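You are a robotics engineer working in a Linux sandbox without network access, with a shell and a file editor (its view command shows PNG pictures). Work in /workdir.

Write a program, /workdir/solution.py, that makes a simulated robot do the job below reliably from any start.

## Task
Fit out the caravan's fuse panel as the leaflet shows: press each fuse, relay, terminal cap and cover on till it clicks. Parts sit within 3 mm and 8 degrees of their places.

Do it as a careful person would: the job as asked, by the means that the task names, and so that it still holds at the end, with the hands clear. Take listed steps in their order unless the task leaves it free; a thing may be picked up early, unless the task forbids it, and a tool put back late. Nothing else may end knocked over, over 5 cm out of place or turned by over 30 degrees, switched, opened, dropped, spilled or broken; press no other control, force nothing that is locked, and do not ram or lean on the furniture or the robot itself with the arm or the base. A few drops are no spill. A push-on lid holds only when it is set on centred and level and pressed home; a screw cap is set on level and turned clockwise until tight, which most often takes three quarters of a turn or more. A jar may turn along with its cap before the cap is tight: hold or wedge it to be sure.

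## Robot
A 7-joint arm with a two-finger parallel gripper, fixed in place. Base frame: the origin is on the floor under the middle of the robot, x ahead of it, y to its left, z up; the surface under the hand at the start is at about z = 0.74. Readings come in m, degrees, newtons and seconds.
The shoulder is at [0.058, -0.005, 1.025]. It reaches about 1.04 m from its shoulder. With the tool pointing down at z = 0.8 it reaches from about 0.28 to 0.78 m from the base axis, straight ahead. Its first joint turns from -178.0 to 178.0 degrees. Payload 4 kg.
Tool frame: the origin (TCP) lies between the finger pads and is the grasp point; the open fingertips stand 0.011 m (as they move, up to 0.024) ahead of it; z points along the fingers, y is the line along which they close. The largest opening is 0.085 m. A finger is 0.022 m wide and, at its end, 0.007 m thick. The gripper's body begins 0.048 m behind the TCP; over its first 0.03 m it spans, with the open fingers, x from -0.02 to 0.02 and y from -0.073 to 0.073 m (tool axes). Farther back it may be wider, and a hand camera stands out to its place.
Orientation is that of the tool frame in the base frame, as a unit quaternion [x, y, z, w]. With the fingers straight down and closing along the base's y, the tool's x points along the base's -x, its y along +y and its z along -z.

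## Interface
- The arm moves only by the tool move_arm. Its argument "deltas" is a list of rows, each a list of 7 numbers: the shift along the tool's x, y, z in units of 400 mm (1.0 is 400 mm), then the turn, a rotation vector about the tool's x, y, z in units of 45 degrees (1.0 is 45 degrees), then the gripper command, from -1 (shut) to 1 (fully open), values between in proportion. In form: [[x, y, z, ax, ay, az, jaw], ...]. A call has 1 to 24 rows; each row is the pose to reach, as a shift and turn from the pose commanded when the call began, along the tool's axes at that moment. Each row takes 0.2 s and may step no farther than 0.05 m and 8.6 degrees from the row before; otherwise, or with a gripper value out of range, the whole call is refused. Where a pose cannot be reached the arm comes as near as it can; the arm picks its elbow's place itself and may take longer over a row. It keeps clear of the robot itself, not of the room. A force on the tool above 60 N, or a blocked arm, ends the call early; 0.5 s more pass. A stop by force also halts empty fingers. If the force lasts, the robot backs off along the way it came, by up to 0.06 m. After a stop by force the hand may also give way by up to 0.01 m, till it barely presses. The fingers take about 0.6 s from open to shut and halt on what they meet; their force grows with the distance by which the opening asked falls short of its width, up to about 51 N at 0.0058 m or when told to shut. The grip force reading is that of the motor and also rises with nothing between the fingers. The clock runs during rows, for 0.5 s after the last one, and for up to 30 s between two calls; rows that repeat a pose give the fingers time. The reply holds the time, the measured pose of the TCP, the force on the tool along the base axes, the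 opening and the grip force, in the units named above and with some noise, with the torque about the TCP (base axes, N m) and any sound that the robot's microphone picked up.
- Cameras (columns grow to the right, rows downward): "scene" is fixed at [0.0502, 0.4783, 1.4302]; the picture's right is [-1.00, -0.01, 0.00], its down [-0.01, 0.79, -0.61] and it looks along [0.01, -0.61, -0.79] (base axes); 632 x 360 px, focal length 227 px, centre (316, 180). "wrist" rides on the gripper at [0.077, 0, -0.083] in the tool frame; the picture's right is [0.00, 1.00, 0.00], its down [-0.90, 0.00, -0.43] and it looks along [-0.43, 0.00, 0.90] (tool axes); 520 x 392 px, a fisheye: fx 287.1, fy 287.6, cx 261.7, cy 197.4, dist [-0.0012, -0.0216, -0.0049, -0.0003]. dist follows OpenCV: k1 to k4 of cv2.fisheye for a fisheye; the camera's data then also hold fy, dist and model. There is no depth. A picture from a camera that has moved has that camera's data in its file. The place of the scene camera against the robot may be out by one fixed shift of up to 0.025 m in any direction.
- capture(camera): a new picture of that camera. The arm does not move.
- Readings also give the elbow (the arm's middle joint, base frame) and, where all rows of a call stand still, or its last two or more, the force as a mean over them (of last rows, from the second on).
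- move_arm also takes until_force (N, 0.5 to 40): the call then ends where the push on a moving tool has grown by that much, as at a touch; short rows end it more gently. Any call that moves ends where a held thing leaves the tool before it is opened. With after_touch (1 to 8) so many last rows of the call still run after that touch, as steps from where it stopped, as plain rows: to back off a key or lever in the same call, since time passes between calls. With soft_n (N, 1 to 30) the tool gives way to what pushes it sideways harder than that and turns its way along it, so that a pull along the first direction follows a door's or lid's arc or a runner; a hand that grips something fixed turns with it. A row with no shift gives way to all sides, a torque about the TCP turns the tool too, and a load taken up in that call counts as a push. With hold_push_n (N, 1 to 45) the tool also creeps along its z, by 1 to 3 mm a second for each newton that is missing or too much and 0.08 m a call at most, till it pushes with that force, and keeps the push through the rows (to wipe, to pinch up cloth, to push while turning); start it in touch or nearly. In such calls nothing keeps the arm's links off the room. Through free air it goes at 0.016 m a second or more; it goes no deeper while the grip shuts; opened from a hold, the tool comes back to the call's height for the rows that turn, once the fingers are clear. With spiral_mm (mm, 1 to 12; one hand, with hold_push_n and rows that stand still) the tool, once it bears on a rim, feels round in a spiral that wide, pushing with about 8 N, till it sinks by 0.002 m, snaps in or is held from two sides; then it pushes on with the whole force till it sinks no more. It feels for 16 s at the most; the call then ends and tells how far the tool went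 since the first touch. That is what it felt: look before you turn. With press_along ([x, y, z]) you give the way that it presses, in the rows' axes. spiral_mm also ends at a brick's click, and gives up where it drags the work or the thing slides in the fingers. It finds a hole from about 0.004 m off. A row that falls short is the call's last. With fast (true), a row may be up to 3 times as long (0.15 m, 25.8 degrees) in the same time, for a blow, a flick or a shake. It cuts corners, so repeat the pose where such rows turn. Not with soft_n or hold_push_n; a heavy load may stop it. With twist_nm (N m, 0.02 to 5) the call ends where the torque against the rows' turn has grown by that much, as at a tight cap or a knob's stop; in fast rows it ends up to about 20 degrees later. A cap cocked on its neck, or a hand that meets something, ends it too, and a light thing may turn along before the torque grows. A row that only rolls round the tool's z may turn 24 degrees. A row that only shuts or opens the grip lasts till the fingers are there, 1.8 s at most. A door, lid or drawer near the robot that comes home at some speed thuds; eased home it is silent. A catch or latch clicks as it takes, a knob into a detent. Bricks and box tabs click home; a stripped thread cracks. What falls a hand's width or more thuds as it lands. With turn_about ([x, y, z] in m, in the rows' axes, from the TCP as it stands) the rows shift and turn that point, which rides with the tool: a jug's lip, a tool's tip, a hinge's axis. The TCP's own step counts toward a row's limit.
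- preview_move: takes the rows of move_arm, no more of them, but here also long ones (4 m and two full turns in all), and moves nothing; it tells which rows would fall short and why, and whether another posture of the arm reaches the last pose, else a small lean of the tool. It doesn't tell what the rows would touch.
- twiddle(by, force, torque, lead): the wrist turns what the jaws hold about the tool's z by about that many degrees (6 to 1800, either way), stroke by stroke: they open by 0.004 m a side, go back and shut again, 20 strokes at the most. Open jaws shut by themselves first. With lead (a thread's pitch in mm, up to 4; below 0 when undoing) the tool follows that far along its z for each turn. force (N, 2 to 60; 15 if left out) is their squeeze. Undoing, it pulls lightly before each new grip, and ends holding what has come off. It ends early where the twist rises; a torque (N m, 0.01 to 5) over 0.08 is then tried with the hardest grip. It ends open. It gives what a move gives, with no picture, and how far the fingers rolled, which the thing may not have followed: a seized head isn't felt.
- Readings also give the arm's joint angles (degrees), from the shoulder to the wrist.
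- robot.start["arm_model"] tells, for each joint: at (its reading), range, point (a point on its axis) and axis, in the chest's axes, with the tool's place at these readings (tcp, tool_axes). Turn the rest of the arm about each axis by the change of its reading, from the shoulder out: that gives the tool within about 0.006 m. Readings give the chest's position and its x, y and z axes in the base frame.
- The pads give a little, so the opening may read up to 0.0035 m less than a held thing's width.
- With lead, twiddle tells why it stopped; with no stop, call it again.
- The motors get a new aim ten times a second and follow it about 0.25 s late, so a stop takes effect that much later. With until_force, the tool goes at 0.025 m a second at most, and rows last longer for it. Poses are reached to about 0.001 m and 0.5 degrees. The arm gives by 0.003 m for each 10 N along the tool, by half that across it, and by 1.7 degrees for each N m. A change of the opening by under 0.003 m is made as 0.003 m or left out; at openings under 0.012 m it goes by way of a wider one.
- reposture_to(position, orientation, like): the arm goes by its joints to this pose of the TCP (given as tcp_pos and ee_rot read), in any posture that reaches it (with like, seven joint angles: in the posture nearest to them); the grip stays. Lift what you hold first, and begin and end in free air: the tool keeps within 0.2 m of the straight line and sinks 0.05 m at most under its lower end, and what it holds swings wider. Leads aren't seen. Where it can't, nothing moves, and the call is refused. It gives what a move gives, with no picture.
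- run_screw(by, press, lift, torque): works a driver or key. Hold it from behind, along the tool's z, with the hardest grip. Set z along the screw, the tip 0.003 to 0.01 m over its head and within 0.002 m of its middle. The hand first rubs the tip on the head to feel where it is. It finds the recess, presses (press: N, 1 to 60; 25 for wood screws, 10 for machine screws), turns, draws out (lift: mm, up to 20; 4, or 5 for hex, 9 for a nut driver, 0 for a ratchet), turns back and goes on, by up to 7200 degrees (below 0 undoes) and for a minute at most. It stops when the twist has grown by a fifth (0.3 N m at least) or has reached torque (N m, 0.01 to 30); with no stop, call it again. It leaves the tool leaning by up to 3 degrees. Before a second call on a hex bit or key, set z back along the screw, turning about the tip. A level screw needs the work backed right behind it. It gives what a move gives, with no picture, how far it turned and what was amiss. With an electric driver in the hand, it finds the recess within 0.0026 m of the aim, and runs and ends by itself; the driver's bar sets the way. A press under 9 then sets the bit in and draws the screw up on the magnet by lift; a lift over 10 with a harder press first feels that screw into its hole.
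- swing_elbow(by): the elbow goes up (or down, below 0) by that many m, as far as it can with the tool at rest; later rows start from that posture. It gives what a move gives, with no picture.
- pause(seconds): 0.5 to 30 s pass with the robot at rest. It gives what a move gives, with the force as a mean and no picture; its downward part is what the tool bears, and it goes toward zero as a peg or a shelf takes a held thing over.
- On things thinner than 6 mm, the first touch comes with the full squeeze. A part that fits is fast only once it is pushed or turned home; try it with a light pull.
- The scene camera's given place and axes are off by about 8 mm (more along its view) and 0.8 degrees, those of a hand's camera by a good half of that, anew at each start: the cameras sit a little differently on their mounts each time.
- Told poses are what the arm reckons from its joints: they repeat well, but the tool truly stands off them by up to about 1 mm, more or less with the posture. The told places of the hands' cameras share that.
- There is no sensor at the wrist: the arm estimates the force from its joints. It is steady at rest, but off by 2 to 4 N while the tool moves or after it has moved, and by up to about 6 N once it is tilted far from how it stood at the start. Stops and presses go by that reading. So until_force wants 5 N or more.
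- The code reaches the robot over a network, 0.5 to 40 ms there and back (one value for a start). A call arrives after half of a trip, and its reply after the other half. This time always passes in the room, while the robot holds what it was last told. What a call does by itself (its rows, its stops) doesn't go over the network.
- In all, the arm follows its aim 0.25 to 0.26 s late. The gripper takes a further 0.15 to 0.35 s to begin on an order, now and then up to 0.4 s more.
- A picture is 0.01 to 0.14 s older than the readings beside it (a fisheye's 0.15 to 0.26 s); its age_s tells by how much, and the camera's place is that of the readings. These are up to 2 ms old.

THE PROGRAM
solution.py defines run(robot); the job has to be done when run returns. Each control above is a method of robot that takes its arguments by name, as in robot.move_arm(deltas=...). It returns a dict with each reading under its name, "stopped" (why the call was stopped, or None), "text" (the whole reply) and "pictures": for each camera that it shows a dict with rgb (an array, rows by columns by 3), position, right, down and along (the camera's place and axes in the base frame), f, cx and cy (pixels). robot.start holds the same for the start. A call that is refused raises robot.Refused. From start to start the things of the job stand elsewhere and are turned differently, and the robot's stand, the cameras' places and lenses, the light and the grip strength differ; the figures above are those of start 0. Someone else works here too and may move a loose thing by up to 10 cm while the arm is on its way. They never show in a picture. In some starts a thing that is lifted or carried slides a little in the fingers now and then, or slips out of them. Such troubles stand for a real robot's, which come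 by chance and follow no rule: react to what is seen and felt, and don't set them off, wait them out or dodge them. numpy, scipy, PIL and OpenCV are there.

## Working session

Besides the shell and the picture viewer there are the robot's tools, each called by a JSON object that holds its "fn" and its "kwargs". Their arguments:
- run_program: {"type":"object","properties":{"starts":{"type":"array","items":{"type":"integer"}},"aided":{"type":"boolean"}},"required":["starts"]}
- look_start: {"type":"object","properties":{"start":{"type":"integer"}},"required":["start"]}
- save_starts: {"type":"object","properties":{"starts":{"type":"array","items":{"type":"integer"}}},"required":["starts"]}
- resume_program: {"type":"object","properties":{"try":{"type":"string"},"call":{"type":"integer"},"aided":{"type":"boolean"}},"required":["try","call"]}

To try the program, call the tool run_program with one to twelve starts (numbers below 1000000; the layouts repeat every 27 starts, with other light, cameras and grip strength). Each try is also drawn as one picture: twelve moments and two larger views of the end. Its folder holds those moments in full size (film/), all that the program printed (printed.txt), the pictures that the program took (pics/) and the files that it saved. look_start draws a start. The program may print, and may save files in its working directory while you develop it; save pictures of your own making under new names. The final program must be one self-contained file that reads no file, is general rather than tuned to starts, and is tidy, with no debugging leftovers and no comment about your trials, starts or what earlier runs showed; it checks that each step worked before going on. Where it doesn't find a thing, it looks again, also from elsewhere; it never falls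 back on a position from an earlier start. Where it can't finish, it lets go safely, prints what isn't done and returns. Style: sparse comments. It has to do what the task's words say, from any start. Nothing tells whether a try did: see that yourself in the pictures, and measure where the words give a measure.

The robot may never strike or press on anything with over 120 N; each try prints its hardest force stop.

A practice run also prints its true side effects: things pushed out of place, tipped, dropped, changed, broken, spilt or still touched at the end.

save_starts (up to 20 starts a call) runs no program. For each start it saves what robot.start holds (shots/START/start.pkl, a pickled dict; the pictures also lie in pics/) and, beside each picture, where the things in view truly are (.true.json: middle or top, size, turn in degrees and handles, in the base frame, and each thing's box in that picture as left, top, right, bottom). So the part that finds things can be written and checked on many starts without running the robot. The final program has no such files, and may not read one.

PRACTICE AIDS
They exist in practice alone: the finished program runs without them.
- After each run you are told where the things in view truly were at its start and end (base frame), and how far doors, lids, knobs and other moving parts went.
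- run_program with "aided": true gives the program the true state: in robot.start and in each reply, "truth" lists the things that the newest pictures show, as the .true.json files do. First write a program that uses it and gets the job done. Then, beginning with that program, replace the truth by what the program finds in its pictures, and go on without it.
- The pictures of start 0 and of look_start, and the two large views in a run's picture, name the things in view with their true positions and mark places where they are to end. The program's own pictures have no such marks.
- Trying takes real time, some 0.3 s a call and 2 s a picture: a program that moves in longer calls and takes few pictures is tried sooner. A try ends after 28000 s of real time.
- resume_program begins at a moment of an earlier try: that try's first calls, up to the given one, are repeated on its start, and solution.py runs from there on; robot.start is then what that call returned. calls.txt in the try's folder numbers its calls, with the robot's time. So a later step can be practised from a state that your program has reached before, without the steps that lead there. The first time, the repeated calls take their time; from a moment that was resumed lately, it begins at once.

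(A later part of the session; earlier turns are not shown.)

```bash
cd /workdir && cat src/70_job.py
```

```text
TABLE_HEIGHT = 0.74
HARDEST_PRESS = 50
LOW_THINGS = 0.032  # below this height over the table the hand feels its way, since things may have been moved


def search_path(width, *first):
    """Small steps in the panel's axes: through some first points, then to and fro over a wider area."""
    sweeps = [(way * side * width, y) for y, way in ((1.3, 1), (-1.3, -1), (2.6, 1), (-2.6, -1)) for side in (1, -1)]
    turns = np.array([(0, 0), *first, *sweeps])
    steps = [np.linspace(a, b, round(np.linalg.norm(b - a) / 1.3) + 1)[1:] for a, b in zip(turns, turns[1:])]
    return np.concatenate([turns[:1], *steps]) @ np.eye(2, 3) * MM


BLADE_SEARCH = search_path(3.9, (2.6, 0), (-3.9, 0), (3.9, 0))
HOOD_SEARCH = search_path(5.2, (0, -1.3), (0, 1.3), (0, 0), (3.9, 0), (-5.2, 0), (7.8, 0), (-7.8, 0))


class Slip(Trouble):
    """The held part has left the fingers."""


class Misfit(Trouble):
    """The held part does not go into its socket."""


class Job:
    def __init__(self, robot):
        self.robot, self.arm = robot, Arm(robot)
        self.mount, self.scene, self.planner = np.zeros(6), None, None
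        self.grasp, self.lost_at, self.missed_at = None, None, None

    def look(self):
        time.sleep(0.3)  # the pictures lag behind the arm
        picture = self.robot.capture(camera='wrist')['pictures']['wrist']
        view = View(picture, self.arm.pose, self.arm.opening, self.mount)
        if self.scene:
            self.scene.paint(view)
        self.shots = getattr(self, 'shots', 0) + 1; log('   picture', self.shots); pickle.dump((picture, self.arm.pose, self.arm.opening, self.mount, self.scene and (self.scene.panel, self.scene.gains, self.scene.edge, [(t.shape.name, t.paint, t.pose, bool(t.fitted)) for t in self.scene.things])), open(f'p{self.shots:03d}.pkl', 'wb'))  # DBG
        return view

    @staticmethod
    def overhead(radius, azimuth, z, lean):
        return frame(radius * bearing(azimuth) + z * UP, hand_axes(azimuth, lean, azimuth))

    def find_panel(self):
        first = View(self.robot.start['pictures']['wrist'], self.arm.pose, self.arm.opening, self.mount)
        panel = spot_panel(first, TABLE_HEIGHT)
        azimuth = 0.6 * heading(self.arm.pose[:3, 3]) if panel is None else heading(panel[:3, 3])
        for swing in (0, -25, 25, -50, 50):
            self.arm.reposture(self.overhead(0.48, azimuth + swing, TABLE_HEIGHT + 0.26, 15))
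            view = self.look()
            panel = spot_panel(view, TABLE_HEIGHT)
            if panel is not None:
                return panel, view
        raise Trouble('the panel was not found')

    def survey(self, panel):
        views = []
        for k, swing in enumerate((44, 22, 0, -22, -44)):
            for radius, height, lean in ((0.38, 0.22, 10), (0.64, 0.23, 28))[::-1 if k % 2 else 1]:
                pose = self.overhead(radius, heading(panel[:3, 3]) + swing, panel[2, 3] + height, lean)
                if self.scene:
                    self.travel(pose, FULL_OPENING)
                else:
                    self.arm.go(pose)
                views.append(self.look())
        return views

    def get_bearings(self):
        """Finds the panel, calibrates the camera on its labels and takes stock of the table."""
        panel, view = self.find_panel()
        views = [view]
        for twist, lean, distance in ((90, 25, 0.23), (0, -25, 0.21), (0, 10, 0.22), (180, 10, 0.22)):
            twist += heading(panel[:3, 0])
            R = hand_axes(twist, lean, twist)
            eye = apply(panel, PANEL_TOP * MM * UP) - distance * R @ turn(y=-14) @ UP
            self.arm.go(frame(eye - R @ CAMERA_PLACE, R))
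            views.append(self.look())
        rough = [spot_panel(view, panel[2, 3], panel) for view in views]
        panel = self.calibrate(views, [pose if pose is None
                                       else refine_panel(view, pose, (7, 4, 2, 1.5), (9, 9, 9, 0.5, 0.5, 1))
                                       for view, pose in zip(views, rough)], panel)
        views += self.survey(panel)
        panel = self.calibrate(views, [refine_panel(view, panel) for view in views], panel)
        log('panel', panel[:3, 3], heading(panel[:3, 0]))  # DBG
        self.scene = Scene(panel, views)
        self.scene.detect(views)
        self.planner = Planner(self.arm, self.scene)

    def calibrate(self, views, edges, panel):
        usable = [(view, found) for view, found in zip(views, edges) if found is not None]
        if len(usable) < 2:
            raise Trouble("the panel's labels could not be made out")
        self.mount, panel = calibrate(*zip(*usable), panel, self.mount)
        for view in views:
            view.remount(self.mount)
        return panel

    def check_hold(self):
        arm = self.arm
        if self.grasp and ('left the tool' in (arm.reply['stopped'] or '') or arm.reply['grip_force'] < 5
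                           or arm.opening < self.grasp.least_width):
            self.lost_at = apply(arm.pose @ self.grasp.held, self.grasp.shape.middle)
            self.grasp = None
            raise Slip('the part slipped out of the fingers')

    def travel(self, target, opening=None):
        if self.arm.wrist_flipped():
            self.regain_posture()
        load = self.grasp.load if self.grasp else None
        width = self.grasp.width if self.grasp else self.arm.asked_opening if opening is None else opening
        A, via, B = self.planner.route(target, width, load)
        step = 0.03 if self.grasp else 0.04
        legs = [(A, (), None)] * bool(A[2, 3] > self.arm.aim[2, 3] + MM) + [(B, via, opening)]
        for pose, points, jaws in legs + [(target, (), None)] * bool(B[2, 3] > target[2, 3]):
            for _ in range(2):
                arrived = self.arm.go(pose, step, points, jaws)
                self.check_hold()
                if arrived or np.linalg.norm(self.arm.pose[:3, 3] - pose[:3, 3]) > 0.02:
                    break
                points = ()
            if not arrived:
                self.regain_posture()
                raise Trouble('the arm did not get through')

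    def regain_posture(self):
        """Takes the hand up and inward, and brings the arm into its usual posture there."""
        home = self.overhead(0.45, heading(self.arm.pose[:3, 3]), self.scene.table + 0.3, 10)
        self.back_off(0.025)
        for place in (raised_to(self.arm.pose, home[2, 3])[:3, 3], home[:3, 3]):
            self.arm.go(frame(place, self.arm.pose[:3, :3]))
            self.arm.raise_elbow()
        self.arm.reposture(home)
        self.check_hold()

    def touch(self, pose, beyond=3 * MM):
        """Lowers the tool till it meets something. Returns how far above the pose it then stands."""
        self.arm.touch(shifted(pose, -beyond * UP))
        self.check_hold()
        return self.arm.pose[2, 3] - pose[2, 3]

    def rise(self, by):
        self.arm.go(self.arm.above(self.arm.aim, by), 0.015)
        self.check_hold()

    def let_go(self, opening, rise):
        if np.linalg.norm(self.arm.lag()) > 1.5 * MM:
            self.arm.move(self.arm.pose)
        self.grasp = None
        self.arm.grip(opening)
        self.rise(rise)

    def close_looks(self, spot, height):
        views = []
        for pose in self.planner.viewpoints(spot, height):
            self.travel(pose, FULL_OPENING)
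            self.arm.raise_elbow()
            views.append(self.look())
        return views

    def inspect(self, spot, radius=0.06, height=0.16):
        spot = np.array([*spot[:2], self.scene.table])
        self.scene.update(self.close_looks(spot, height), spot, radius)

    def look_for(self, seat, spot):
        """The part for a seat that lies at a spot, or None. Where one is missing, a poor match will do at first."""
        self.inspect(spot, 0.07)
        hunches = self.scene.hunches_for(seat)
        if self.scene.lacks(seat) and hunches and hunches[0].quality > 0 and len(self.planner.failed) < 6:
            self.scene.add(hunches[0])
        return self.scene.nearest(seat, spot, 0.04)

    def follow_hunches(self, seat):
        for hunch in self.scene.hunches_for(seat)[:3]:
            part = self.look_for(seat, hunch.middle) if self.scene.lacks(seat) else None
            if part:
                return part
        return None

    def find(self, seat):
        """A part for this seat, seen from close by."""
        scene, surveys = self.scene, 0
        for _ in range(8):
            part = None
            scene.cover_astray = seat.shape is COVER and (scene.lacks(seat) or bool(scene.covers_on_panel()))
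            known = scene.nearest(seat, apply(scene.panel, seat.place))
            if self.lost_at is not None:
                spot, self.lost_at = self.lost_at, None
                part = self.look_for(seat, spot)
                if part is None and scene.lacks(seat):
                    self.inspect(spot, 0.17, 0.26)
                    part = self.follow_hunches(seat)
            elif known and (surveys or not scene.lacks(seat)):
                self.lost_at = known.middle
            elif surveys < 2:
                surveys += 1
                scene.update(self.survey(scene.panel), scene.panel[:3, 3], 1.0)
                part = self.follow_hunches(seat)
                for thing in [] if part else scene.loose(paint=seat.paint):
                    if len(scene.loose(thing.shape, thing.paint)) > scene.wanted(thing.shape, thing.paint):
                        self.inspect(thing.middle)  # from afar one shape may pass for another
            if part:
                return part
        return None

    def hover(self, grasp):
        self.travel(shifted(grasp.tool, 0.012 * UP - 0.045 * grasp.tool[:3, 2]), grasp.opening)

    def drag(self, part):
        """Slides a part that has no room beside it into the open, with the shut fingertips on its top."""
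        self.planner.failed.clear()
        found = self.planner.dragging(part)
        if found is None:
            raise Trouble('the fingers have no room beside it')
        tool, shift = found
        log('  drag', part.told(), shift)  # DBG
        self.travel(shifted(tool, 0.012 * UP), 0)
        self.touch(tool, part.height / 2)
        self.arm.move(shifted(self.arm.pose, -2.5 * MM * UP))
        self.arm.move(shifted(self.arm.aim, shift), 0.008)
        self.back_off(0.03)
        self.scene.things.remove(part)
        self.lost_at = part.middle + 0.6 * shift

    def pick(self, part, seat, first):
        """Takes the part. Returns the part's and the tool's pose on a stage, or None twice if it can go to its seat."""
        self.scene.misjudged = None
        self.hover(first[0])
        seen = self.scene.refit(part, [self.look()])
        log('   refit', seen.told(), 'moved', (seen.middle - part.middle) / MM)  # DBG
        moved = np.linalg.norm(seen.middle - part.middle)
        if seen.quality < min(0.4, part.quality - 0.2) or moved > 8 * MM:
            self.missed_at, before = part.middle, self.missed_at
            if before is None or np.linalg.norm(before - part.middle) > 2.5 * MM:  # else it was found there again
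                raise Trouble('it does not lie where it was expected')
        elif moved > 2 * MM or part.shape is not COVER:
            part.pose = seen.pose
        grasp, stage, put = self.planner.plan(part, seat) or first
        log('  grasp', grasp.shape.name, 'direct' if stage is None else 'to stage', f'cost {grasp.cost:.1f} axis {grasp.axis} lean {angle_between(grasp.tool[:3, 2], -UP):.0f} roll {self.arm.roll(grasp.tool):.0f}', grasp.tool[:3, 3], grasp.opening, grasp.feel)  # DBG
        self.planner.failed.append(grasp.tool)
        if np.abs(grasp.tool - first[0].tool).max() > 0.1 or grasp.opening != first[0].opening:
            self.hover(grasp)
        safe = max(part.bottom + part.height + 0.006, self.scene.table + LOW_THINGS)
        self.arm.go(shifted(grasp.tool, (safe - Hand(grasp.opening).lowest(grasp.tool)) * UP))
        height = self.touch(grasp.tool, 3 * MM * grasp.feel)
        log('   height at grasp', height / MM)  # DBG
        if height > 2.5 * MM:
            raise Trouble('a finger came down on something')
        grasp.close_at(raised_to(self.arm.pose, grasp.tool[2, 3]) if grasp.feel else self.arm.pose)
        narrowest = grasp.width if grasp.shape is part.shape else part.breadth
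        width = self.arm.grip(0 if grasp.shape.blades and grasp.axis < 2 else max(narrowest - 4.5 * MM, 0))
        empty = self.arm.reply['grip_force'] < 8
        if (grasp.shape is COVER and part.lies_square(self.scene.table)
                and (empty or width > part.across(grasp.tool) + 3 * MM)):
            self.scene.misjudged = part  # it lies on another of its faces
        elif empty:
            self.scene.things.remove(part)
        widest = grasp.width + 2.5 * MM if stage is None else grasp.opening - MM
        if empty or self.scene.misjudged or not grasp.least_width < width < widest:
            self.let_go(grasp.opening, 0.03)
            raise Trouble('the fingers did not close on it squarely')
        self.planner.failed.pop()
        self.scene.things.remove(part)
        self.grasp = grasp
        return stage, put

    def set_down(self, seat, stage, put):
        self.travel(shifted(put, LOW_THINGS * UP))
        height = self.touch(put, 8 * MM)
        log('   set down at height', height / MM)  # DBG
        if height > 0.012 and len(self.planner.blocked) < 2:  # the same at a third place is due to the grip
            self.planner.blocked.append(put[:3, 3])
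            raise Trouble('something lies where it was to be set down')
        part = Thing(self.grasp.shape, seat.paint, stage)
        self.scene.things.append(part)
        self.lost_at, self.missed_at = part.middle, None
        self.let_go(self.grasp.opening, 0.03)
        return part

    def put_back(self, seat):
        """Sets the held part down on the free table."""
        shape = self.grasp.shape
        for up, ready in [(up, ready) for ready in (shape is seat.shape, False) for up in shape.ups]:
            upward = self.grasp.held[:3, :3] @ up
            if abs(upward[1]) < 0.2 and -29 < np.degrees(np.arctan2(upward[0], -upward[2])) < 69:
                found = self.planner.staging([self.grasp], shape, up, seat, ready=ready)
                if found:
                    return self.set_down(seat, *found[1:])
        raise Trouble('there is no place to set it down')

    def feel_for_socket(self, seat, home):
        """Slides the part over its socket under a light push, till blades are caught or a hood has sunk on."""
        for offset in (BLADE_SEARCH if seat.shape.blades else HOOD_SEARCH) @ self.scene.panel[:3, :3].T:
            wanted = raised_to(shifted(home, offset), self.arm.pose[2, 3])
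            self.arm.bear(wanted, 1.8 * MM)
            self.check_hold()
            log('     slide', (offset @ self.scene.panel[:3, :3] / MM).round(1), ((self.arm.pose - home)[:3, 3] @ self.scene.panel[:3, :3] / MM).round(1))  # DBG
            held_back, height = np.linalg.norm((self.arm.pose - wanted)[:2, 3]), self.arm.pose[2, 3] - home[2, 3]
            if seat.shape.blades:
                found = held_back > 2.3 * MM
            else:  # a hood that has slid down in the fingers is on while the tool still stands high
                found = height < 2.3 * MM or held_back > (2.3 if height < 4.7 * MM else 3.5) * MM
            if found:
                return shifted(home, (0.9 * self.arm.pose + 0.1 * wanted - home)[:3, 3] * [1, 1, 0])
        raise Misfit('its socket was not felt')

    def press(self, home, down_to):
        """Pushes straight down, a little harder each time, till it clicks or the tool is that near to `home`."""
        clicks, z = self.arm.clicks, self.arm.pose[2, 3] - 3 * MM
        for _ in range(22):
            z -= 2.5 * MM
            self.arm.bear(raised_to(home, self.arm.pose[2, 3]), self.arm.pose[2, 3] - z)
            self.check_hold()
            off = (self.arm.pose - home)[:3, 3]
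            log('     press', (off @ self.scene.panel[:3, :3] / MM).round(1), self.arm.force)  # DBG
            if (self.arm.clicks > clicks or off[2] < down_to or np.linalg.norm(off[:2]) > 3 * MM
                    or self.arm.force[2] > HARDEST_PRESS or self.arm.reply['stopped']):
                break
        self.arm.move(raised_to(home, self.arm.pose[2, 3]), 0.008)
        return off[2]

    def insert(self, seat):
        """Pushes the held part into its socket and lets go."""
        home = self.planner.seated_tool(self.grasp, seat)
        if home is None:
            raise Trouble('the hand has no room at the seat')
        self.travel(shifted(home, (seat.mouth + 0.012) * UP))
        self.look(); log('   held', self.grasp.held.round(5).tolist())  # DBG
        height = self.touch(home, 0)
        log('   touched', (height - seat.mouth) / MM, 'over the mouth', ((self.arm.pose - home)[:3, 3] @ self.scene.panel[:3, :3] / MM).round(1))  # DBG
        if not (1.5 * MM < height < seat.mouth + 4 * MM if seat.shape.blades else height < seat.mouth + 9 * MM):
            raise Misfit('it does not sit in the fingers as planned')
        clicks = self.arm.clicks
        height = self.press(self.feel_for_socket(seat, home), 3 * MM if seat.shape is FUSE else -2 * MM)
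        if self.arm.clicks == clicks and height > seat.mouth - 2 * MM:
            raise Misfit('it did not go into its socket')
        self.let_go(self.grasp.width + 8 * MM, seat.shape.core[1, 2] + 0.012)

    def feel_top(self, seat, press=False):
        """Touches or presses a part's top with shut fingers. Returns how far above its seat it then stands."""
        top = apply(self.scene.panel, seat.place + seat.shape.core[1, 2] * UP)
        home = frame(top + fingertip(0) * UP, hand_axes(heading(self.scene.panel[:3, 0])))
        self.travel(shifted(home, (seat.mouth + 0.008 if seat.shape is not CAP else 0.015) * UP), 0)
        height = self.touch(home)
        log('   top felt', height / MM)  # DBG
        if press and -1.5 * MM < height < seat.mouth + 0.5 * MM:
            height = self.press(home, -2 * MM)
        self.rise(0.02)
        return height

    def fit(self, seat):
        part, misfits, drags = None, 0, 0
        self.planner.failed, self.planner.blocked = [], []
        for _ in range(22):
            try:
                if self.grasp and misfits > 1 and not seat.shape.blades:
                    misfits = 0
                    self.grasp.turn_over()  # the pictures don't always tell which side of a hood is open
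                    part = self.put_back(seat)
                elif self.grasp:
                    self.put_back(seat)
                    if self.planner.blocked:
                        self.inspect(self.planner.blocked[-1], 0.17, 0.26)
                part = part or self.find(seat)
                if part is None or drags > 4:
                    return False
                self.lost_at = part.middle
                plan = self.planner.plan(part, seat)
                if plan is None:
                    drags += 1
                    self.drag(part)
                    part = None
                    continue
                stage, put = self.pick(part, seat, plan)
                if stage is not None:
                    staged = self.set_down(seat, stage, put)
                    part = staged if staged.shape is seat.shape and part.lies_square(self.scene.table) else None
                    continue
                clicks = self.arm.clicks
                self.insert(seat)
                part = Thing(seat.shape, seat.paint, self.scene.panel @ frame(seat.place))
                self.scene.things.append(part)
                self.lost_at = part.middle
                height = self.feel_top(seat, press=True) if self.arm.clicks == clicks else 0
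                log('  END', seat.name, 'height', height / MM, 'clicks', self.arm.clicks - clicks)  # DBG
                if self.arm.clicks == clicks and abs(height) > 0.7 * MM:
                    raise Trouble('it did not click')
                part.fitted, self.lost_at = seat, None
                return True
            except Trouble as trouble:
                print(f'{seat.name}: {trouble}')
                log('  TROUBLE', seat.name, trouble)  # DBG
                part, misfits = None, misfits + isinstance(trouble, Misfit)
                self.back_off(0.025)
        return False

    def look_over(self):
        """The seats whose parts can be neither seen nor felt there any more."""
        empty = []
        try:
            views = self.close_looks(self.scene.panel[:3, 3], 0.24)
            for part in [thing for thing in self.scene.things if thing.fitted]:
                log('  over', self.scene.refit(part, views).told())  # DBG
                if not self.scene.refit(part, views).quality > 0.3 and self.feel_top(part.fitted) < -2 * MM:
                    self.scene.things.remove(part)
                    empty.append(part.fitted)
        except Trouble as trouble:
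            print(f'looking over the panel: {trouble}')
        return empty

    def back_off(self, by):
        if np.linalg.norm(self.arm.lag()) > 1.5 * MM:
            self.arm.move(self.arm.pose)
        try:
            self.rise(by)
        except Slip:
            pass

    def leave(self, seat):
        """Ends with empty fingers, well above the work."""
        try:
            if self.grasp:
                self.put_back(seat)
        except Trouble:
            if self.grasp:
                self.arm.touch(raised_to(self.arm.pose, self.scene.table))
                self.let_go(self.grasp.opening, 0.03)
        self.back_off(0.1)

    def run(self):
        """Returns the seats that are still empty."""
        self.get_bearings()
        left = list(SEATS)
        try:
            while left:
                seat = left[0]
                log('SEAT', seat.name, self.arm.reply['time_s'])  # DBG
                if not self.fit(seat):
                    break
                left.pop(0)
                if seat is SEATS[-len(ROWS) - 1]:  # the last one before the covers
                    left = self.look_over() + left
        except Trouble as trouble:
            print(f'{seat.name}: {trouble}')
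        self.leave(seat)
        return left


def run(robot):
    try:
        left = Job(robot).run()
        print('Not done: ' + '; '.join(seat.name for seat in left) if left else 'Every part has clicked home.')
    except Trouble as trouble:
        print(f'Not done: the panel is not fitted out, since {trouble}.')
```

```bash
cd /workdir && cat src/60_planning.py
```

```text
TALL = 0.05
LEANS = (0, 12, -12, 24, -28, 36, 48, 57, 65)
# How far above a part's origin the fingers stay as it goes in. A fuse is too low to be seated in the grip.
FINGER_ROOM = {FUSE: -2.2 * MM, RELAY: 2.5 * MM, CAP: 7 * MM, COVER: 9 * MM}


def boxes_distance(boxes, points):
    d = np.abs(points[:, None] - boxes.mean(1)) - (boxes[:, 1] - boxes[:, 0]) / 2
    return (np.linalg.norm(np.maximum(d, 0), axis=-1) + np.minimum(d.max(-1), 0)).min(1)


class Hand:
    """The room that the hand takes, with the fingers anywhere between two openings, and with its load."""

    def __init__(self, opening, closing_to=None, load=None):
        fingers = finger_boxes(opening)
        if closing_to is not None:
            fingers = [extent(np.r_[a, b]) for a, b in zip(fingers, finger_boxes(closing_to))]
        self.boxes = np.array(fingers + HAND_BOXES + ([] if load is None else [extent(load)]))
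        self.trunk = self.boxes[self.boxes[:, 1, 2] < -0.015]
        self.corners, self.trunk_corners = (np.concatenate([corners(b) for b in some])
                                            for some in (self.boxes, self.trunk))
        self.reach = extent(self.corners) + [[-0.025], [0.025]]

    def lowest(self, T):
        return apply(T, self.corners)[:, 2].min()


class Room:
    """What the hand must keep clear of, as points on the things' surfaces."""

    def __init__(self, scene, but=None, floor=0.0):
        self.table = scene.table
        things = [thing for thing in scene.things if thing is not but]
        clouds = [apply(scene.panel, PANEL_SKIN)] + [apply(thing.pose, thing.shape.skin) for thing in things]
        margins = np.repeat([0] + [0.007 * (thing.shape is LEAFLET) for thing in things],
                            [len(cloud) for cloud in clouds])
        points = np.concatenate(clouds)
        above = points[:, 2] > max(floor, self.table) + 1.5 * MM
        self.points, self.margins = points[above], margins[above]

    def clearance(self, hand, T):
        local = apply(inverse(T), self.points)
        near = np.all((local > hand.reach[0]) & (local < hand.reach[1]), axis=1)
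        over_table = apply(T, hand.trunk_corners)[:, 2].min() - self.table
        distances = boxes_distance(hand.boxes, local[near]) - self.margins[near]
        return distances.min(initial=min(3 * over_table - 5 * MM, 0.025))

    def distance(self, shape, pose):
        return box_distance(shape.bounds, apply(inverse(pose), self.points)).min()


class Grasp:
    """A way to take a part: the tool's pose, and the part's pose in the tool once the fingers have squared it."""

    def __init__(self, shape, pose, axis, tool, feel, margin=5 * MM):
        self.shape, self.pose, self.axis, self.tool, self.feel = shape, pose, axis, tool, feel
        self.width = np.ptp(shape.bounds[:, axis])
        self.least_width = 3 * MM if shape.name == 'lump' else self.width - 2.5 * MM
        self.opening = self.width + 2 * margin
        self.close_at(tool)

    def close_at(self, tool):
        held, middle = inverse(tool) @ self.pose, self.shape.bounds.mean(0)
        across = held[:3, self.axis] * np.sign(held[1, self.axis])
        R = turn(*np.degrees(np.cross(across, [0, 1, 0]))) @ held[:3, :3]
        self.held = frame(apply(held, middle) * [1, 0, 1] - R @ middle, R)
        self.load = apply(self.held, self.shape.points)

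    def turn_over(self):
        """Takes the held part to be the other way up."""
        self.held = self.held @ frame(2 * self.shape.middle, turn(x=180))


def hand_turns(part, up, for_seat):
    """Tool axes that close across a part and could then hold it with its axis `up` upward."""
    for spin, axis in itertools.product(part.shape.spins, range(part.shape.round, 3)):
        pose = part.pose @ spin
        if np.ptp(part.shape.bounds[:, axis]) > 0.06 or abs(up[axis]) > 0.1:
            continue
        for across in (pose[:3, axis], -pose[:3, axis])[:1 if part.shape.round and axis == 1 else 2]:
            slope = round(np.degrees(np.arcsin(np.clip(across[2], -1, 1))))
            for rise, lean in itertools.product({slope} if for_seat else {slope, 0, 10, -10, 20, -20}, LEANS):
                if abs(rise) > 35 or abs(rise - slope) > 21:
                    continue
                R = turn(z=heading(across) + 90) @ turn(x=-rise) @ turn(y=-lean) @ DOWNWARD
                upward = R.T @ pose[:3, :3] @ up
                lean_after = np.degrees(np.arctan2(upward[0], -upward[2]))
                if -29 < lean_after < (29 if for_seat else 65.5):
                    cost = (abs(rise - slope) / 8 + abs(rise) / 20 + (abs(lean) + abs(lean_after)) / 50
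                            + 2.5 * (axis == 2))
                    yield R, pose, axis, cost


def let_fall(shape, up):
    """From how high a part may be released with its axis `up` upward, and stay so."""
    return 11 * MM if shape is FUSE and up @ shape.ups[0] > 0.9 else 3.5 * MM


def grasp_options(part, up, for_seat, arm=None):
    """Grasps that would hold the part, whatever stands around: each as a cost and the arguments of a Grasp."""
    shape, options = part.shape, []
    along, heights = np.arange(-18, 19, 1 if for_seat else 3), np.arange(0, 22 if shape.lid else 13, 3)
    along, heights = (a.ravel() * MM for a in np.meshgrid(along, heights))
    floor, fall = ((FINGER_ROOM[shape], 0) if for_seat
                   else ((shape.points @ up).min() - 3.5 * MM, let_fall(shape, up) - 3.5 * MM))
    waist = part.height / 2 - 0.016 if part.height > TALL else 0
    for R, pose, axis, cost in hand_turns(part, up, for_seat):
        low, high = shape.bounds[:, axis]
        tip, reach = fingertip(high - low), (high - low) / 2 + 0.009
        ends = np.array([[x, y, tip] for x in (-PAD_HALF_WIDTH, PAD_HALF_WIDTH) for y in (-reach, reach)]) @ R.T
        middle = apply(pose, shape.bounds.mean(0))
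        if arm and arm.ease(frame(middle - (tip + 0.004) * R[:, 2] - 0.015 * bearing(heading(middle)), R)) < -8:
            continue
        places = middle - tip * R[:, 2] + along[:, None] * unit(np.cross(UP, R[:, 1]))
        places[:, 2] = part.bottom + waist + heights - ends[:, 2].min()
        places += R[:, 1] * [1, 1, 0] * ((middle - places) @ R[:, 1])[:, None]
        hold, offside = 1.0, 0.0
        for end in (low, high):
            face = (apply(pose, shape.skin[np.abs(shape.skin[:, axis] - end) < 0.6 * shape.pitch])
                    - places[:, None]) @ R
            inside = (np.abs(face[..., 0]) < PAD_HALF_WIDTH) & (face[..., 2] < tip) & (face[..., 2] > tip - 0.036)
            hold = np.minimum(hold, inside.sum(1) / min(face.shape[1], 280 * MM ** 2 / shape.pitch ** 2))
            offside += np.abs(face[..., 0].mean(1)) / 2
        level_after = ((places[:, None] + ends - pose[:3, 3]) @ pose[:3, :3] @ up).min(1)
        good = (hold > (0.3 if for_seat else 0.45)) & (level_after >= floor - fall)
        costs = cost + 6 * (1 - hold) + offside / (8 * MM) + np.abs(heights - 3 * MM) / (30 * MM)
        costs += np.maximum(floor - level_after, 0) / (2 * MM)
        options += [(costs[i], (shape, pose, axis, frame(places[i], R), waist + heights[i] == 0))
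                    for i in np.nonzero(good)[0]]
    return sorted(options, key=lambda option: option[0])


class Planner:
    def __init__(self, arm, scene):
        self.arm, self.scene = arm, scene
        self.failed, self.blocked = [], []  # grasps that failed, places where something unseen was felt

    def repeats(self, tool):
        """How often much the same grasp has failed."""
        return sum(np.linalg.norm(T[:3, 3] - tool[:3, 3]) < 0.012 and np.sum(T[:3, :3] * tool[:3, :3]) > 2.9
                   for T in self.failed)

    def grasps(self, part, up, but, for_seat=False):
        """The grasps that the arm can make on a part where it lies, the best first."""
        room, options, hands = Room(self.scene, but, part.bottom), grasp_options(part, up, for_seat, self.arm), {}
        queue = sorted((cost + extra, k, margin, False) for k, (cost, _) in enumerate(options)
                       for margin, extra in ((5 * MM, 0), (2.5 * MM, 1.2)))
        while queue:
            cost, k, margin, checked = heapq.heappop(queue)
            grasp = Grasp(*options[k][1], margin)
            if checked:
                grasp.cost = cost  # DBG
                yield grasp
                continue
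            ease = min(self.arm.ease(grasp.tool), self.arm.ease(shifted(grasp.tool, 0.05 * UP)))
            repeats = self.repeats(grasp.tool)
            if ease < 0 or repeats > 1 or (for_seat and not self.handy(grasp.tool)):
                continue
            if grasp.opening not in hands:
                hands[grasp.opening] = Hand(grasp.opening, 0 if but.shape.blades else grasp.width)
            hand = hands[grasp.opening]
            clearance = room.clearance(hand, grasp.tool)
            if clearance > 0.8 * MM and boxes_distance(hand.trunk, apply(grasp.held, part.shape.skin)).min() > 3 * MM:
                cost += 0.7 * max(6 - clearance / MM, 0) + max(15 - ease, 0) / 10 + 2 * repeats
                heapq.heappush(queue, (cost + abs(self.arm.roll(grasp.tool) + 60) / 200, k, margin, True))

    def handy(self, tool):
        """Whether a part taken so can be turned upright without a wide swing of the arm."""
        distance = np.linalg.norm((tool[:3, 3] - self.arm.shoulder)[:2])
        return angle_between(tool[:3, 2], -UP) < 40 or (68 < abs(self.arm.roll(tool)) < 130 and 0.27 < distance < 0.58)

    def seated_tool(self, grasp, seat):
        """The tool's pose with the held part on its seat, or None if the hand has no room there."""
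        room, hand, found = Room(self.scene), Hand(grasp.width + 8 * MM), []
        for spin in seat.shape.spins:
            tool = self.scene.panel @ frame(seat.place) @ spin @ inverse(grasp.held)
            ease = self.arm.ease(tool)
            clearance = room.clearance(hand, shifted(tool, 6 * MM * UP)) if ease > 0 else 0
            if clearance > 1.5 * MM:
                twist = wrap(swing_and_twist(tool[:3, :3])[1] - heading(self.scene.panel[:3, 0]))
                found.append((max(3 - clearance / MM, 0) + max(10 - ease, 0) / 10 + abs(twist) / 180, tool))
        return min(found, key=lambda each: each[0])[1] if found else None

    def direct_grasp(self, part, seat):
        """A grasp with which the part goes straight to its seat, or None."""
        if not part.lies_square(self.scene.table) or part.height > TALL:
            return None
        for grasp in itertools.islice(self.grasps(part, UP, part, True), 8):
            if self.seated_tool(grasp, seat) is not None:
                return grasp

    def placings(self, model, tool, hand, seat, but):
        """Shifts and turns that bring a model part to a free place, where the hand has room in the given pose."""
        room, base = Room(self.scene, but), self.arm.shoulder * [1, 1, 0]
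        goal = apply(self.scene.panel, seat.place)
        spots = [(base + r * bearing(azimuth), azimuth) for r in np.arange(0.31, 0.55, 0.025)
                 for azimuth in heading(goal - base) + np.arange(-70, 71, 5)]
        spots = [each for each in spots if all(np.linalg.norm((each[0] - place)[:2]) > 0.12 for place in self.blocked)]
        places = [(np.linalg.norm((spot - goal)[:2]) + 0.01 * k, spot, azimuth + roll) for spot, azimuth in spots
                  for k, roll in enumerate((-90, -103, -78, -116, 0)) if self.scene.inside(spot) > 0.08]
        places += [(cost + 0.1, spot, twist + 180) for cost, spot, twist in places]
        for _, spot, twist in sorted(places, key=lambda place: place[0]):
            placing = frame(spot, turn(z=twist - swing_and_twist(tool[:3, :3])[1]))
            if (room.distance(model.shape, placing @ model.pose) > 0.03 and self.handy(placing @ tool)
                    and self.arm.ease(placing @ tool) > 8 and room.clearance(hand, placing @ tool) > 9 * MM
                    and all(np.linalg.norm((T - placing @ tool)[:2, 3]) > 0.04 for T in self.failed)):
                yield placing

    def next_grasp(self, model, seat):
        """The grasp to follow on a stage: one for the seat, or else one that turns the part the usual way up."""
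        for _, arguments in grasp_options(model, UP, True)[:40] if model.height < TALL else ():
            if self.seated_tool(Grasp(*arguments), seat) is not None:
                return Grasp(*arguments)
        turning = [Grasp(*arguments) for _, arguments in grasp_options(model, model.shape.ups[0], False)[:40]]
        return min(turning, key=lambda grasp: grasp.tool[2, 2], default=None)

    def staging(self, grasps, shape, up, seat, but=None, ready=True):
        """The first of the grasps that can set the part down with its axis `up` upward, with the part's and the
        tool's pose there. If `ready`, the part can then be taken in the way that its seat needs."""
        model = Thing(shape, seat.paint, shape.resting(up, 0, self.scene.table * UP))
        room = Room(self.scene, but)
        if ready:
            second = self.next_grasp(model, seat)
            if second is None:
                return None
            placings = self.placings(model, second.tool, Hand(second.opening, second.width), seat, but)
        for grasp in grasps:
            hand, tool = Hand(grasp.opening, grasp.width), model.pose @ inverse(grasp.held)
            short = self.scene.table - hand.lowest(tool)
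            if short > let_fall(shape, up) + 0.5 * MM:
                continue
            tool = shifted(tool, max(short, 0) * UP)
            placings, again = itertools.tee(placings if ready else self.placings(model, tool, hand, seat, but))
            for placing in itertools.islice(again, 100):
                if self.arm.ease(placing @ tool) > 5 and room.clearance(hand, placing @ tool) > 6 * MM:
                    return grasp, placing @ model.pose, placing @ tool
        return None

    def plan(self, part, seat):
        """A grasp, with the part's and the tool's pose on a stage if it has to be taken anew; None if there is none."""
        grasp = self.direct_grasp(part, seat)
        if grasp:
            return grasp, None, None
        ways = [(part, up, ready) for up in part.shape.ups for ready in (True, False)] + [(part.as_lump(), UP, False)]
        for model, up, ready in ways:
            found = self.staging(itertools.islice(self.grasps(model, up, part), 12), model.shape, up, seat, part, ready)
            if found:
                return found
        return None

    def dragging(self, part):
        """The pose of the shut fingers on a part's top and a shift that takes it into the open, or None."""
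        if part.height > TALL or (part.shape.blades and part.pose[2, 2] > 0.9):
            return None
        room, hand, shifts = Room(self.scene, part, part.bottom), Hand(0), []
        outward = heading(part.middle - self.arm.shoulder)

        def too_far(point):
            return max(np.linalg.norm((point - self.arm.shoulder)[:2]) - 0.72, 0)

        angles = heading(self.scene.panel[:3, 0]) + np.arange(0, 360, 22.5)
        for angle, steps in itertools.product(angles, (2, 4, 7, 10, 14)):
            way = np.arange(steps + 1)[:, None] * 0.01 * bearing(angle)
            gaps = [room.distance(part.shape, shifted(part.pose, shift)) for shift in way]
            if (min(gaps) > -2 * MM
                    and self.scene.inside(part.middle + way[-1]) > min(0.1, self.scene.inside(part.middle))):
                shifts.append((0.5 * MM * steps - min(gaps[-1], 0.03) + too_far(part.middle + way[-1]), way))
        ends = (-0.05, 0.05) if part.shape is COVER and too_far(part.middle) else (0,)  # to swing it toward the arm
        top = [*min((part.middle + end * part.pose[:3, 0] for end in ends), key=too_far)[:2], part.bottom + part.height]
        tips = rectangle(0, 0, 22, 14, fingertip(0) / MM)
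        turns = ([hand_axes(twist) for twist in angles[::2]]
                 + [hand_axes(outward, lean, outward) for lean in range(20, 61, 4)])
        for _, way in sorted(shifts, key=lambda each: each[0])[:30]:
            for offset, R in itertools.product((0, 6 * MM, -6 * MM), turns):
                lowest = np.average(tips @ R.T, 0, tips @ R[2] < (tips @ R[2]).min() + MM)
                tool = frame(top + offset * R[:, 1] - lowest, R)
                poses = [shifted(tool, shift) for shift in way]
                if all(self.arm.ease(T) > 3 for T in poses) and all(room.clearance(hand, T) > MM for T in poses):
                    return tool, way[-1]
        return None

    def viewpoints(self, spot, least_height):
        """Two poses from which the camera looks down on a spot."""
        room, hand, azimuth = Room(self.scene), Hand(FULL_OPENING), heading(spot - self.arm.shoulder)
        for height, roll, lean in itertools.product(least_height + np.arange(5) * 0.03, (0, -80, 80),
                                                    (20, 10, 0, -12, 32, 45)):
            R = hand_axes(azimuth + roll, lean, azimuth)
            eye = spot - height * unit(R @ CAMERA_AXIS - 2 * UP)
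            poses = [frame(eye + side * bearing(azimuth + 90) - R @ CAMERA_PLACE, R) for side in (-0.035, 0.035)]
            if all(self.arm.ease(T) > 3 and room.clearance(hand, T) > 0.015
                   and hand.lowest(T) > self.scene.table + 0.035 for T in poses):
                return sorted(poses, key=lambda T: np.linalg.norm(T[:3, 3] - self.arm.pose[:3, 3]))
        raise Trouble('a place cannot be looked at from close by')

    def route(self, target, opening, load=None):
        """A way to a pose over whatever stands between: the raised start, the points passed, the raised target.
        A load is carried low and round the panel."""
        start, room, hand = self.arm.aim, Room(self.scene), Hand(opening, self.arm.opening, load)
        ring = apply(self.scene.panel, rectangle(0, 0, 380, 250, 0))
        inward = [T[:3, 3] - 0.08 * bearing(heading(T[:3, 3] - self.arm.shoulder)) for T in (start, target)]
        detours = ([[]] + [[point] for point in (*ring, *inward)]
                   + [[ring[k], ring[(k + way) % 4]] for k in range(4) for way in (1, -1)])
        options = []
        for via in detours:
            line = np.array([start[:3, 3], *via, target[:3, 3]]) * [1, 1, 0]
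            middles = np.linspace(line[:-1], line[1:], 40)
            over = box_distance(PANEL_BODY, apply(inverse(self.scene.panel), middles) * [1, 1, 0]) < 0.025
            length = np.linalg.norm(np.diff(line, axis=0), axis=1) @ (1 + 3 * (load is not None) * over.mean(0))
            options += [(length + 2 * lift, via, lift) for lift in (0.03, 0.045, 0.062, 0.08, 0.11, 0.16, 0.22)]
        for margin, least_ease in ((0.011, -3), (0.004, min(-15, self.arm.ease(start) - 1))):
            for _, via, lift in sorted(options, key=lambda option: option[0]):
                rises = [max(self.scene.table + lift - hand.lowest(T), 0) for T in (start, target)]
                levels = np.linspace(start[2, 3] + rises[0], target[2, 3] + rises[1], len(via) + 2)[1:-1]
                via = [[*point[:2], z] for point, z in zip(via, levels)]
                A, B = self.arm.above(start, rises[0]), self.arm.above(target, rises[1])
                if all(self.arm.ease(T) > least_ease and room.clearance(hand, T) > margin
                       and hand.lowest(T) > self.scene.table + margin for T in [A] + self.arm.between(A, B, 0.02, via)):
                    return A, via, B
        raise Trouble('there is no free way')
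```

```bash
cd /workdir && cat e42.py && python3 e42.py 035 042 044
```

```text
import glob,re,sys,collections,numpy as np
rows=[]; picks=collections.Counter()
for d in sorted(sum((glob.glob(f'runs/{r}_start*') for r in sys.argv[1:]),[])):
    L=open(d+'/log.txt').read().splitlines(); seat=''; cur=None; direct=False
    for l in L:
        if l.startswith('SEAT'): seat=l
        if 'fuse in place' not in seat: continue
        if l.startswith('  grasp'): direct='direct' in l; picks['direct' if direct else 'stage']+=1
        if 'TROUBLE' in l: picks[('direct ' if direct else 'stage ')+' '.join(l.split()[-3:])]+=1
        if 'touched' in l: cur=dict(d=d[5:],t=float(l.split()[1]),press=[],top=None)
        elif cur is None: continue
        elif 'press [' in l and cur['top'] is None:
            m=re.findall(r'\[([^\]]*)\]',l); cur['press'].append((float(m[0].split()[2]),float(m[1].split()[2])))
        elif 'top felt' in l: cur['top']=float(l.split()[-1])
        elif 'END' in l: cur['ok']=l.endswith('1'); rows.append(cur); cur=None
P=lambda a:np.percentile(a,[1,10,50,90,99]).round(1)
ok=[r for r in rows if r['ok'] and r['top'] is not None]
print(len(rows),'inserts, missed',sum(not r['ok'] for r in rows),'clicked in the grip',sum(r['ok'] and r['top'] is None for r in rows))
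print('tool at release',P([r['press'][-1][0] for r in ok]),'force',P([r['press'][-1][1] for r in ok]))
print('fuse at release',P([r['top'] for r in ok]),'offset',P([r['top']-r['press'][-1][0] for r in ok]),'touch',P([r['t'] for r in rows]))
print(dict(picks))
277 inserts, missed 7 clicked in the grip 10
tool at release [1.1 1.8 2.5 2.9 3. ] force [ 6.8  9.1 13.4 21.5 31.3]
fuse at release [1.8 2.8 3.8 4.7 5.4] offset [-0.1  0.6  1.3  2.2  3. ] touch [-3.6 -3.1 -2.2 -1.   0.1]
{'stage': 317, 'stage of the fingers': 18, 'direct': 282, 'direct did not click': 7, 'stage on it squarely': 12, 'direct of the fingers': 5, 'stage down on something': 1, 'stage it was expected': 1}
```

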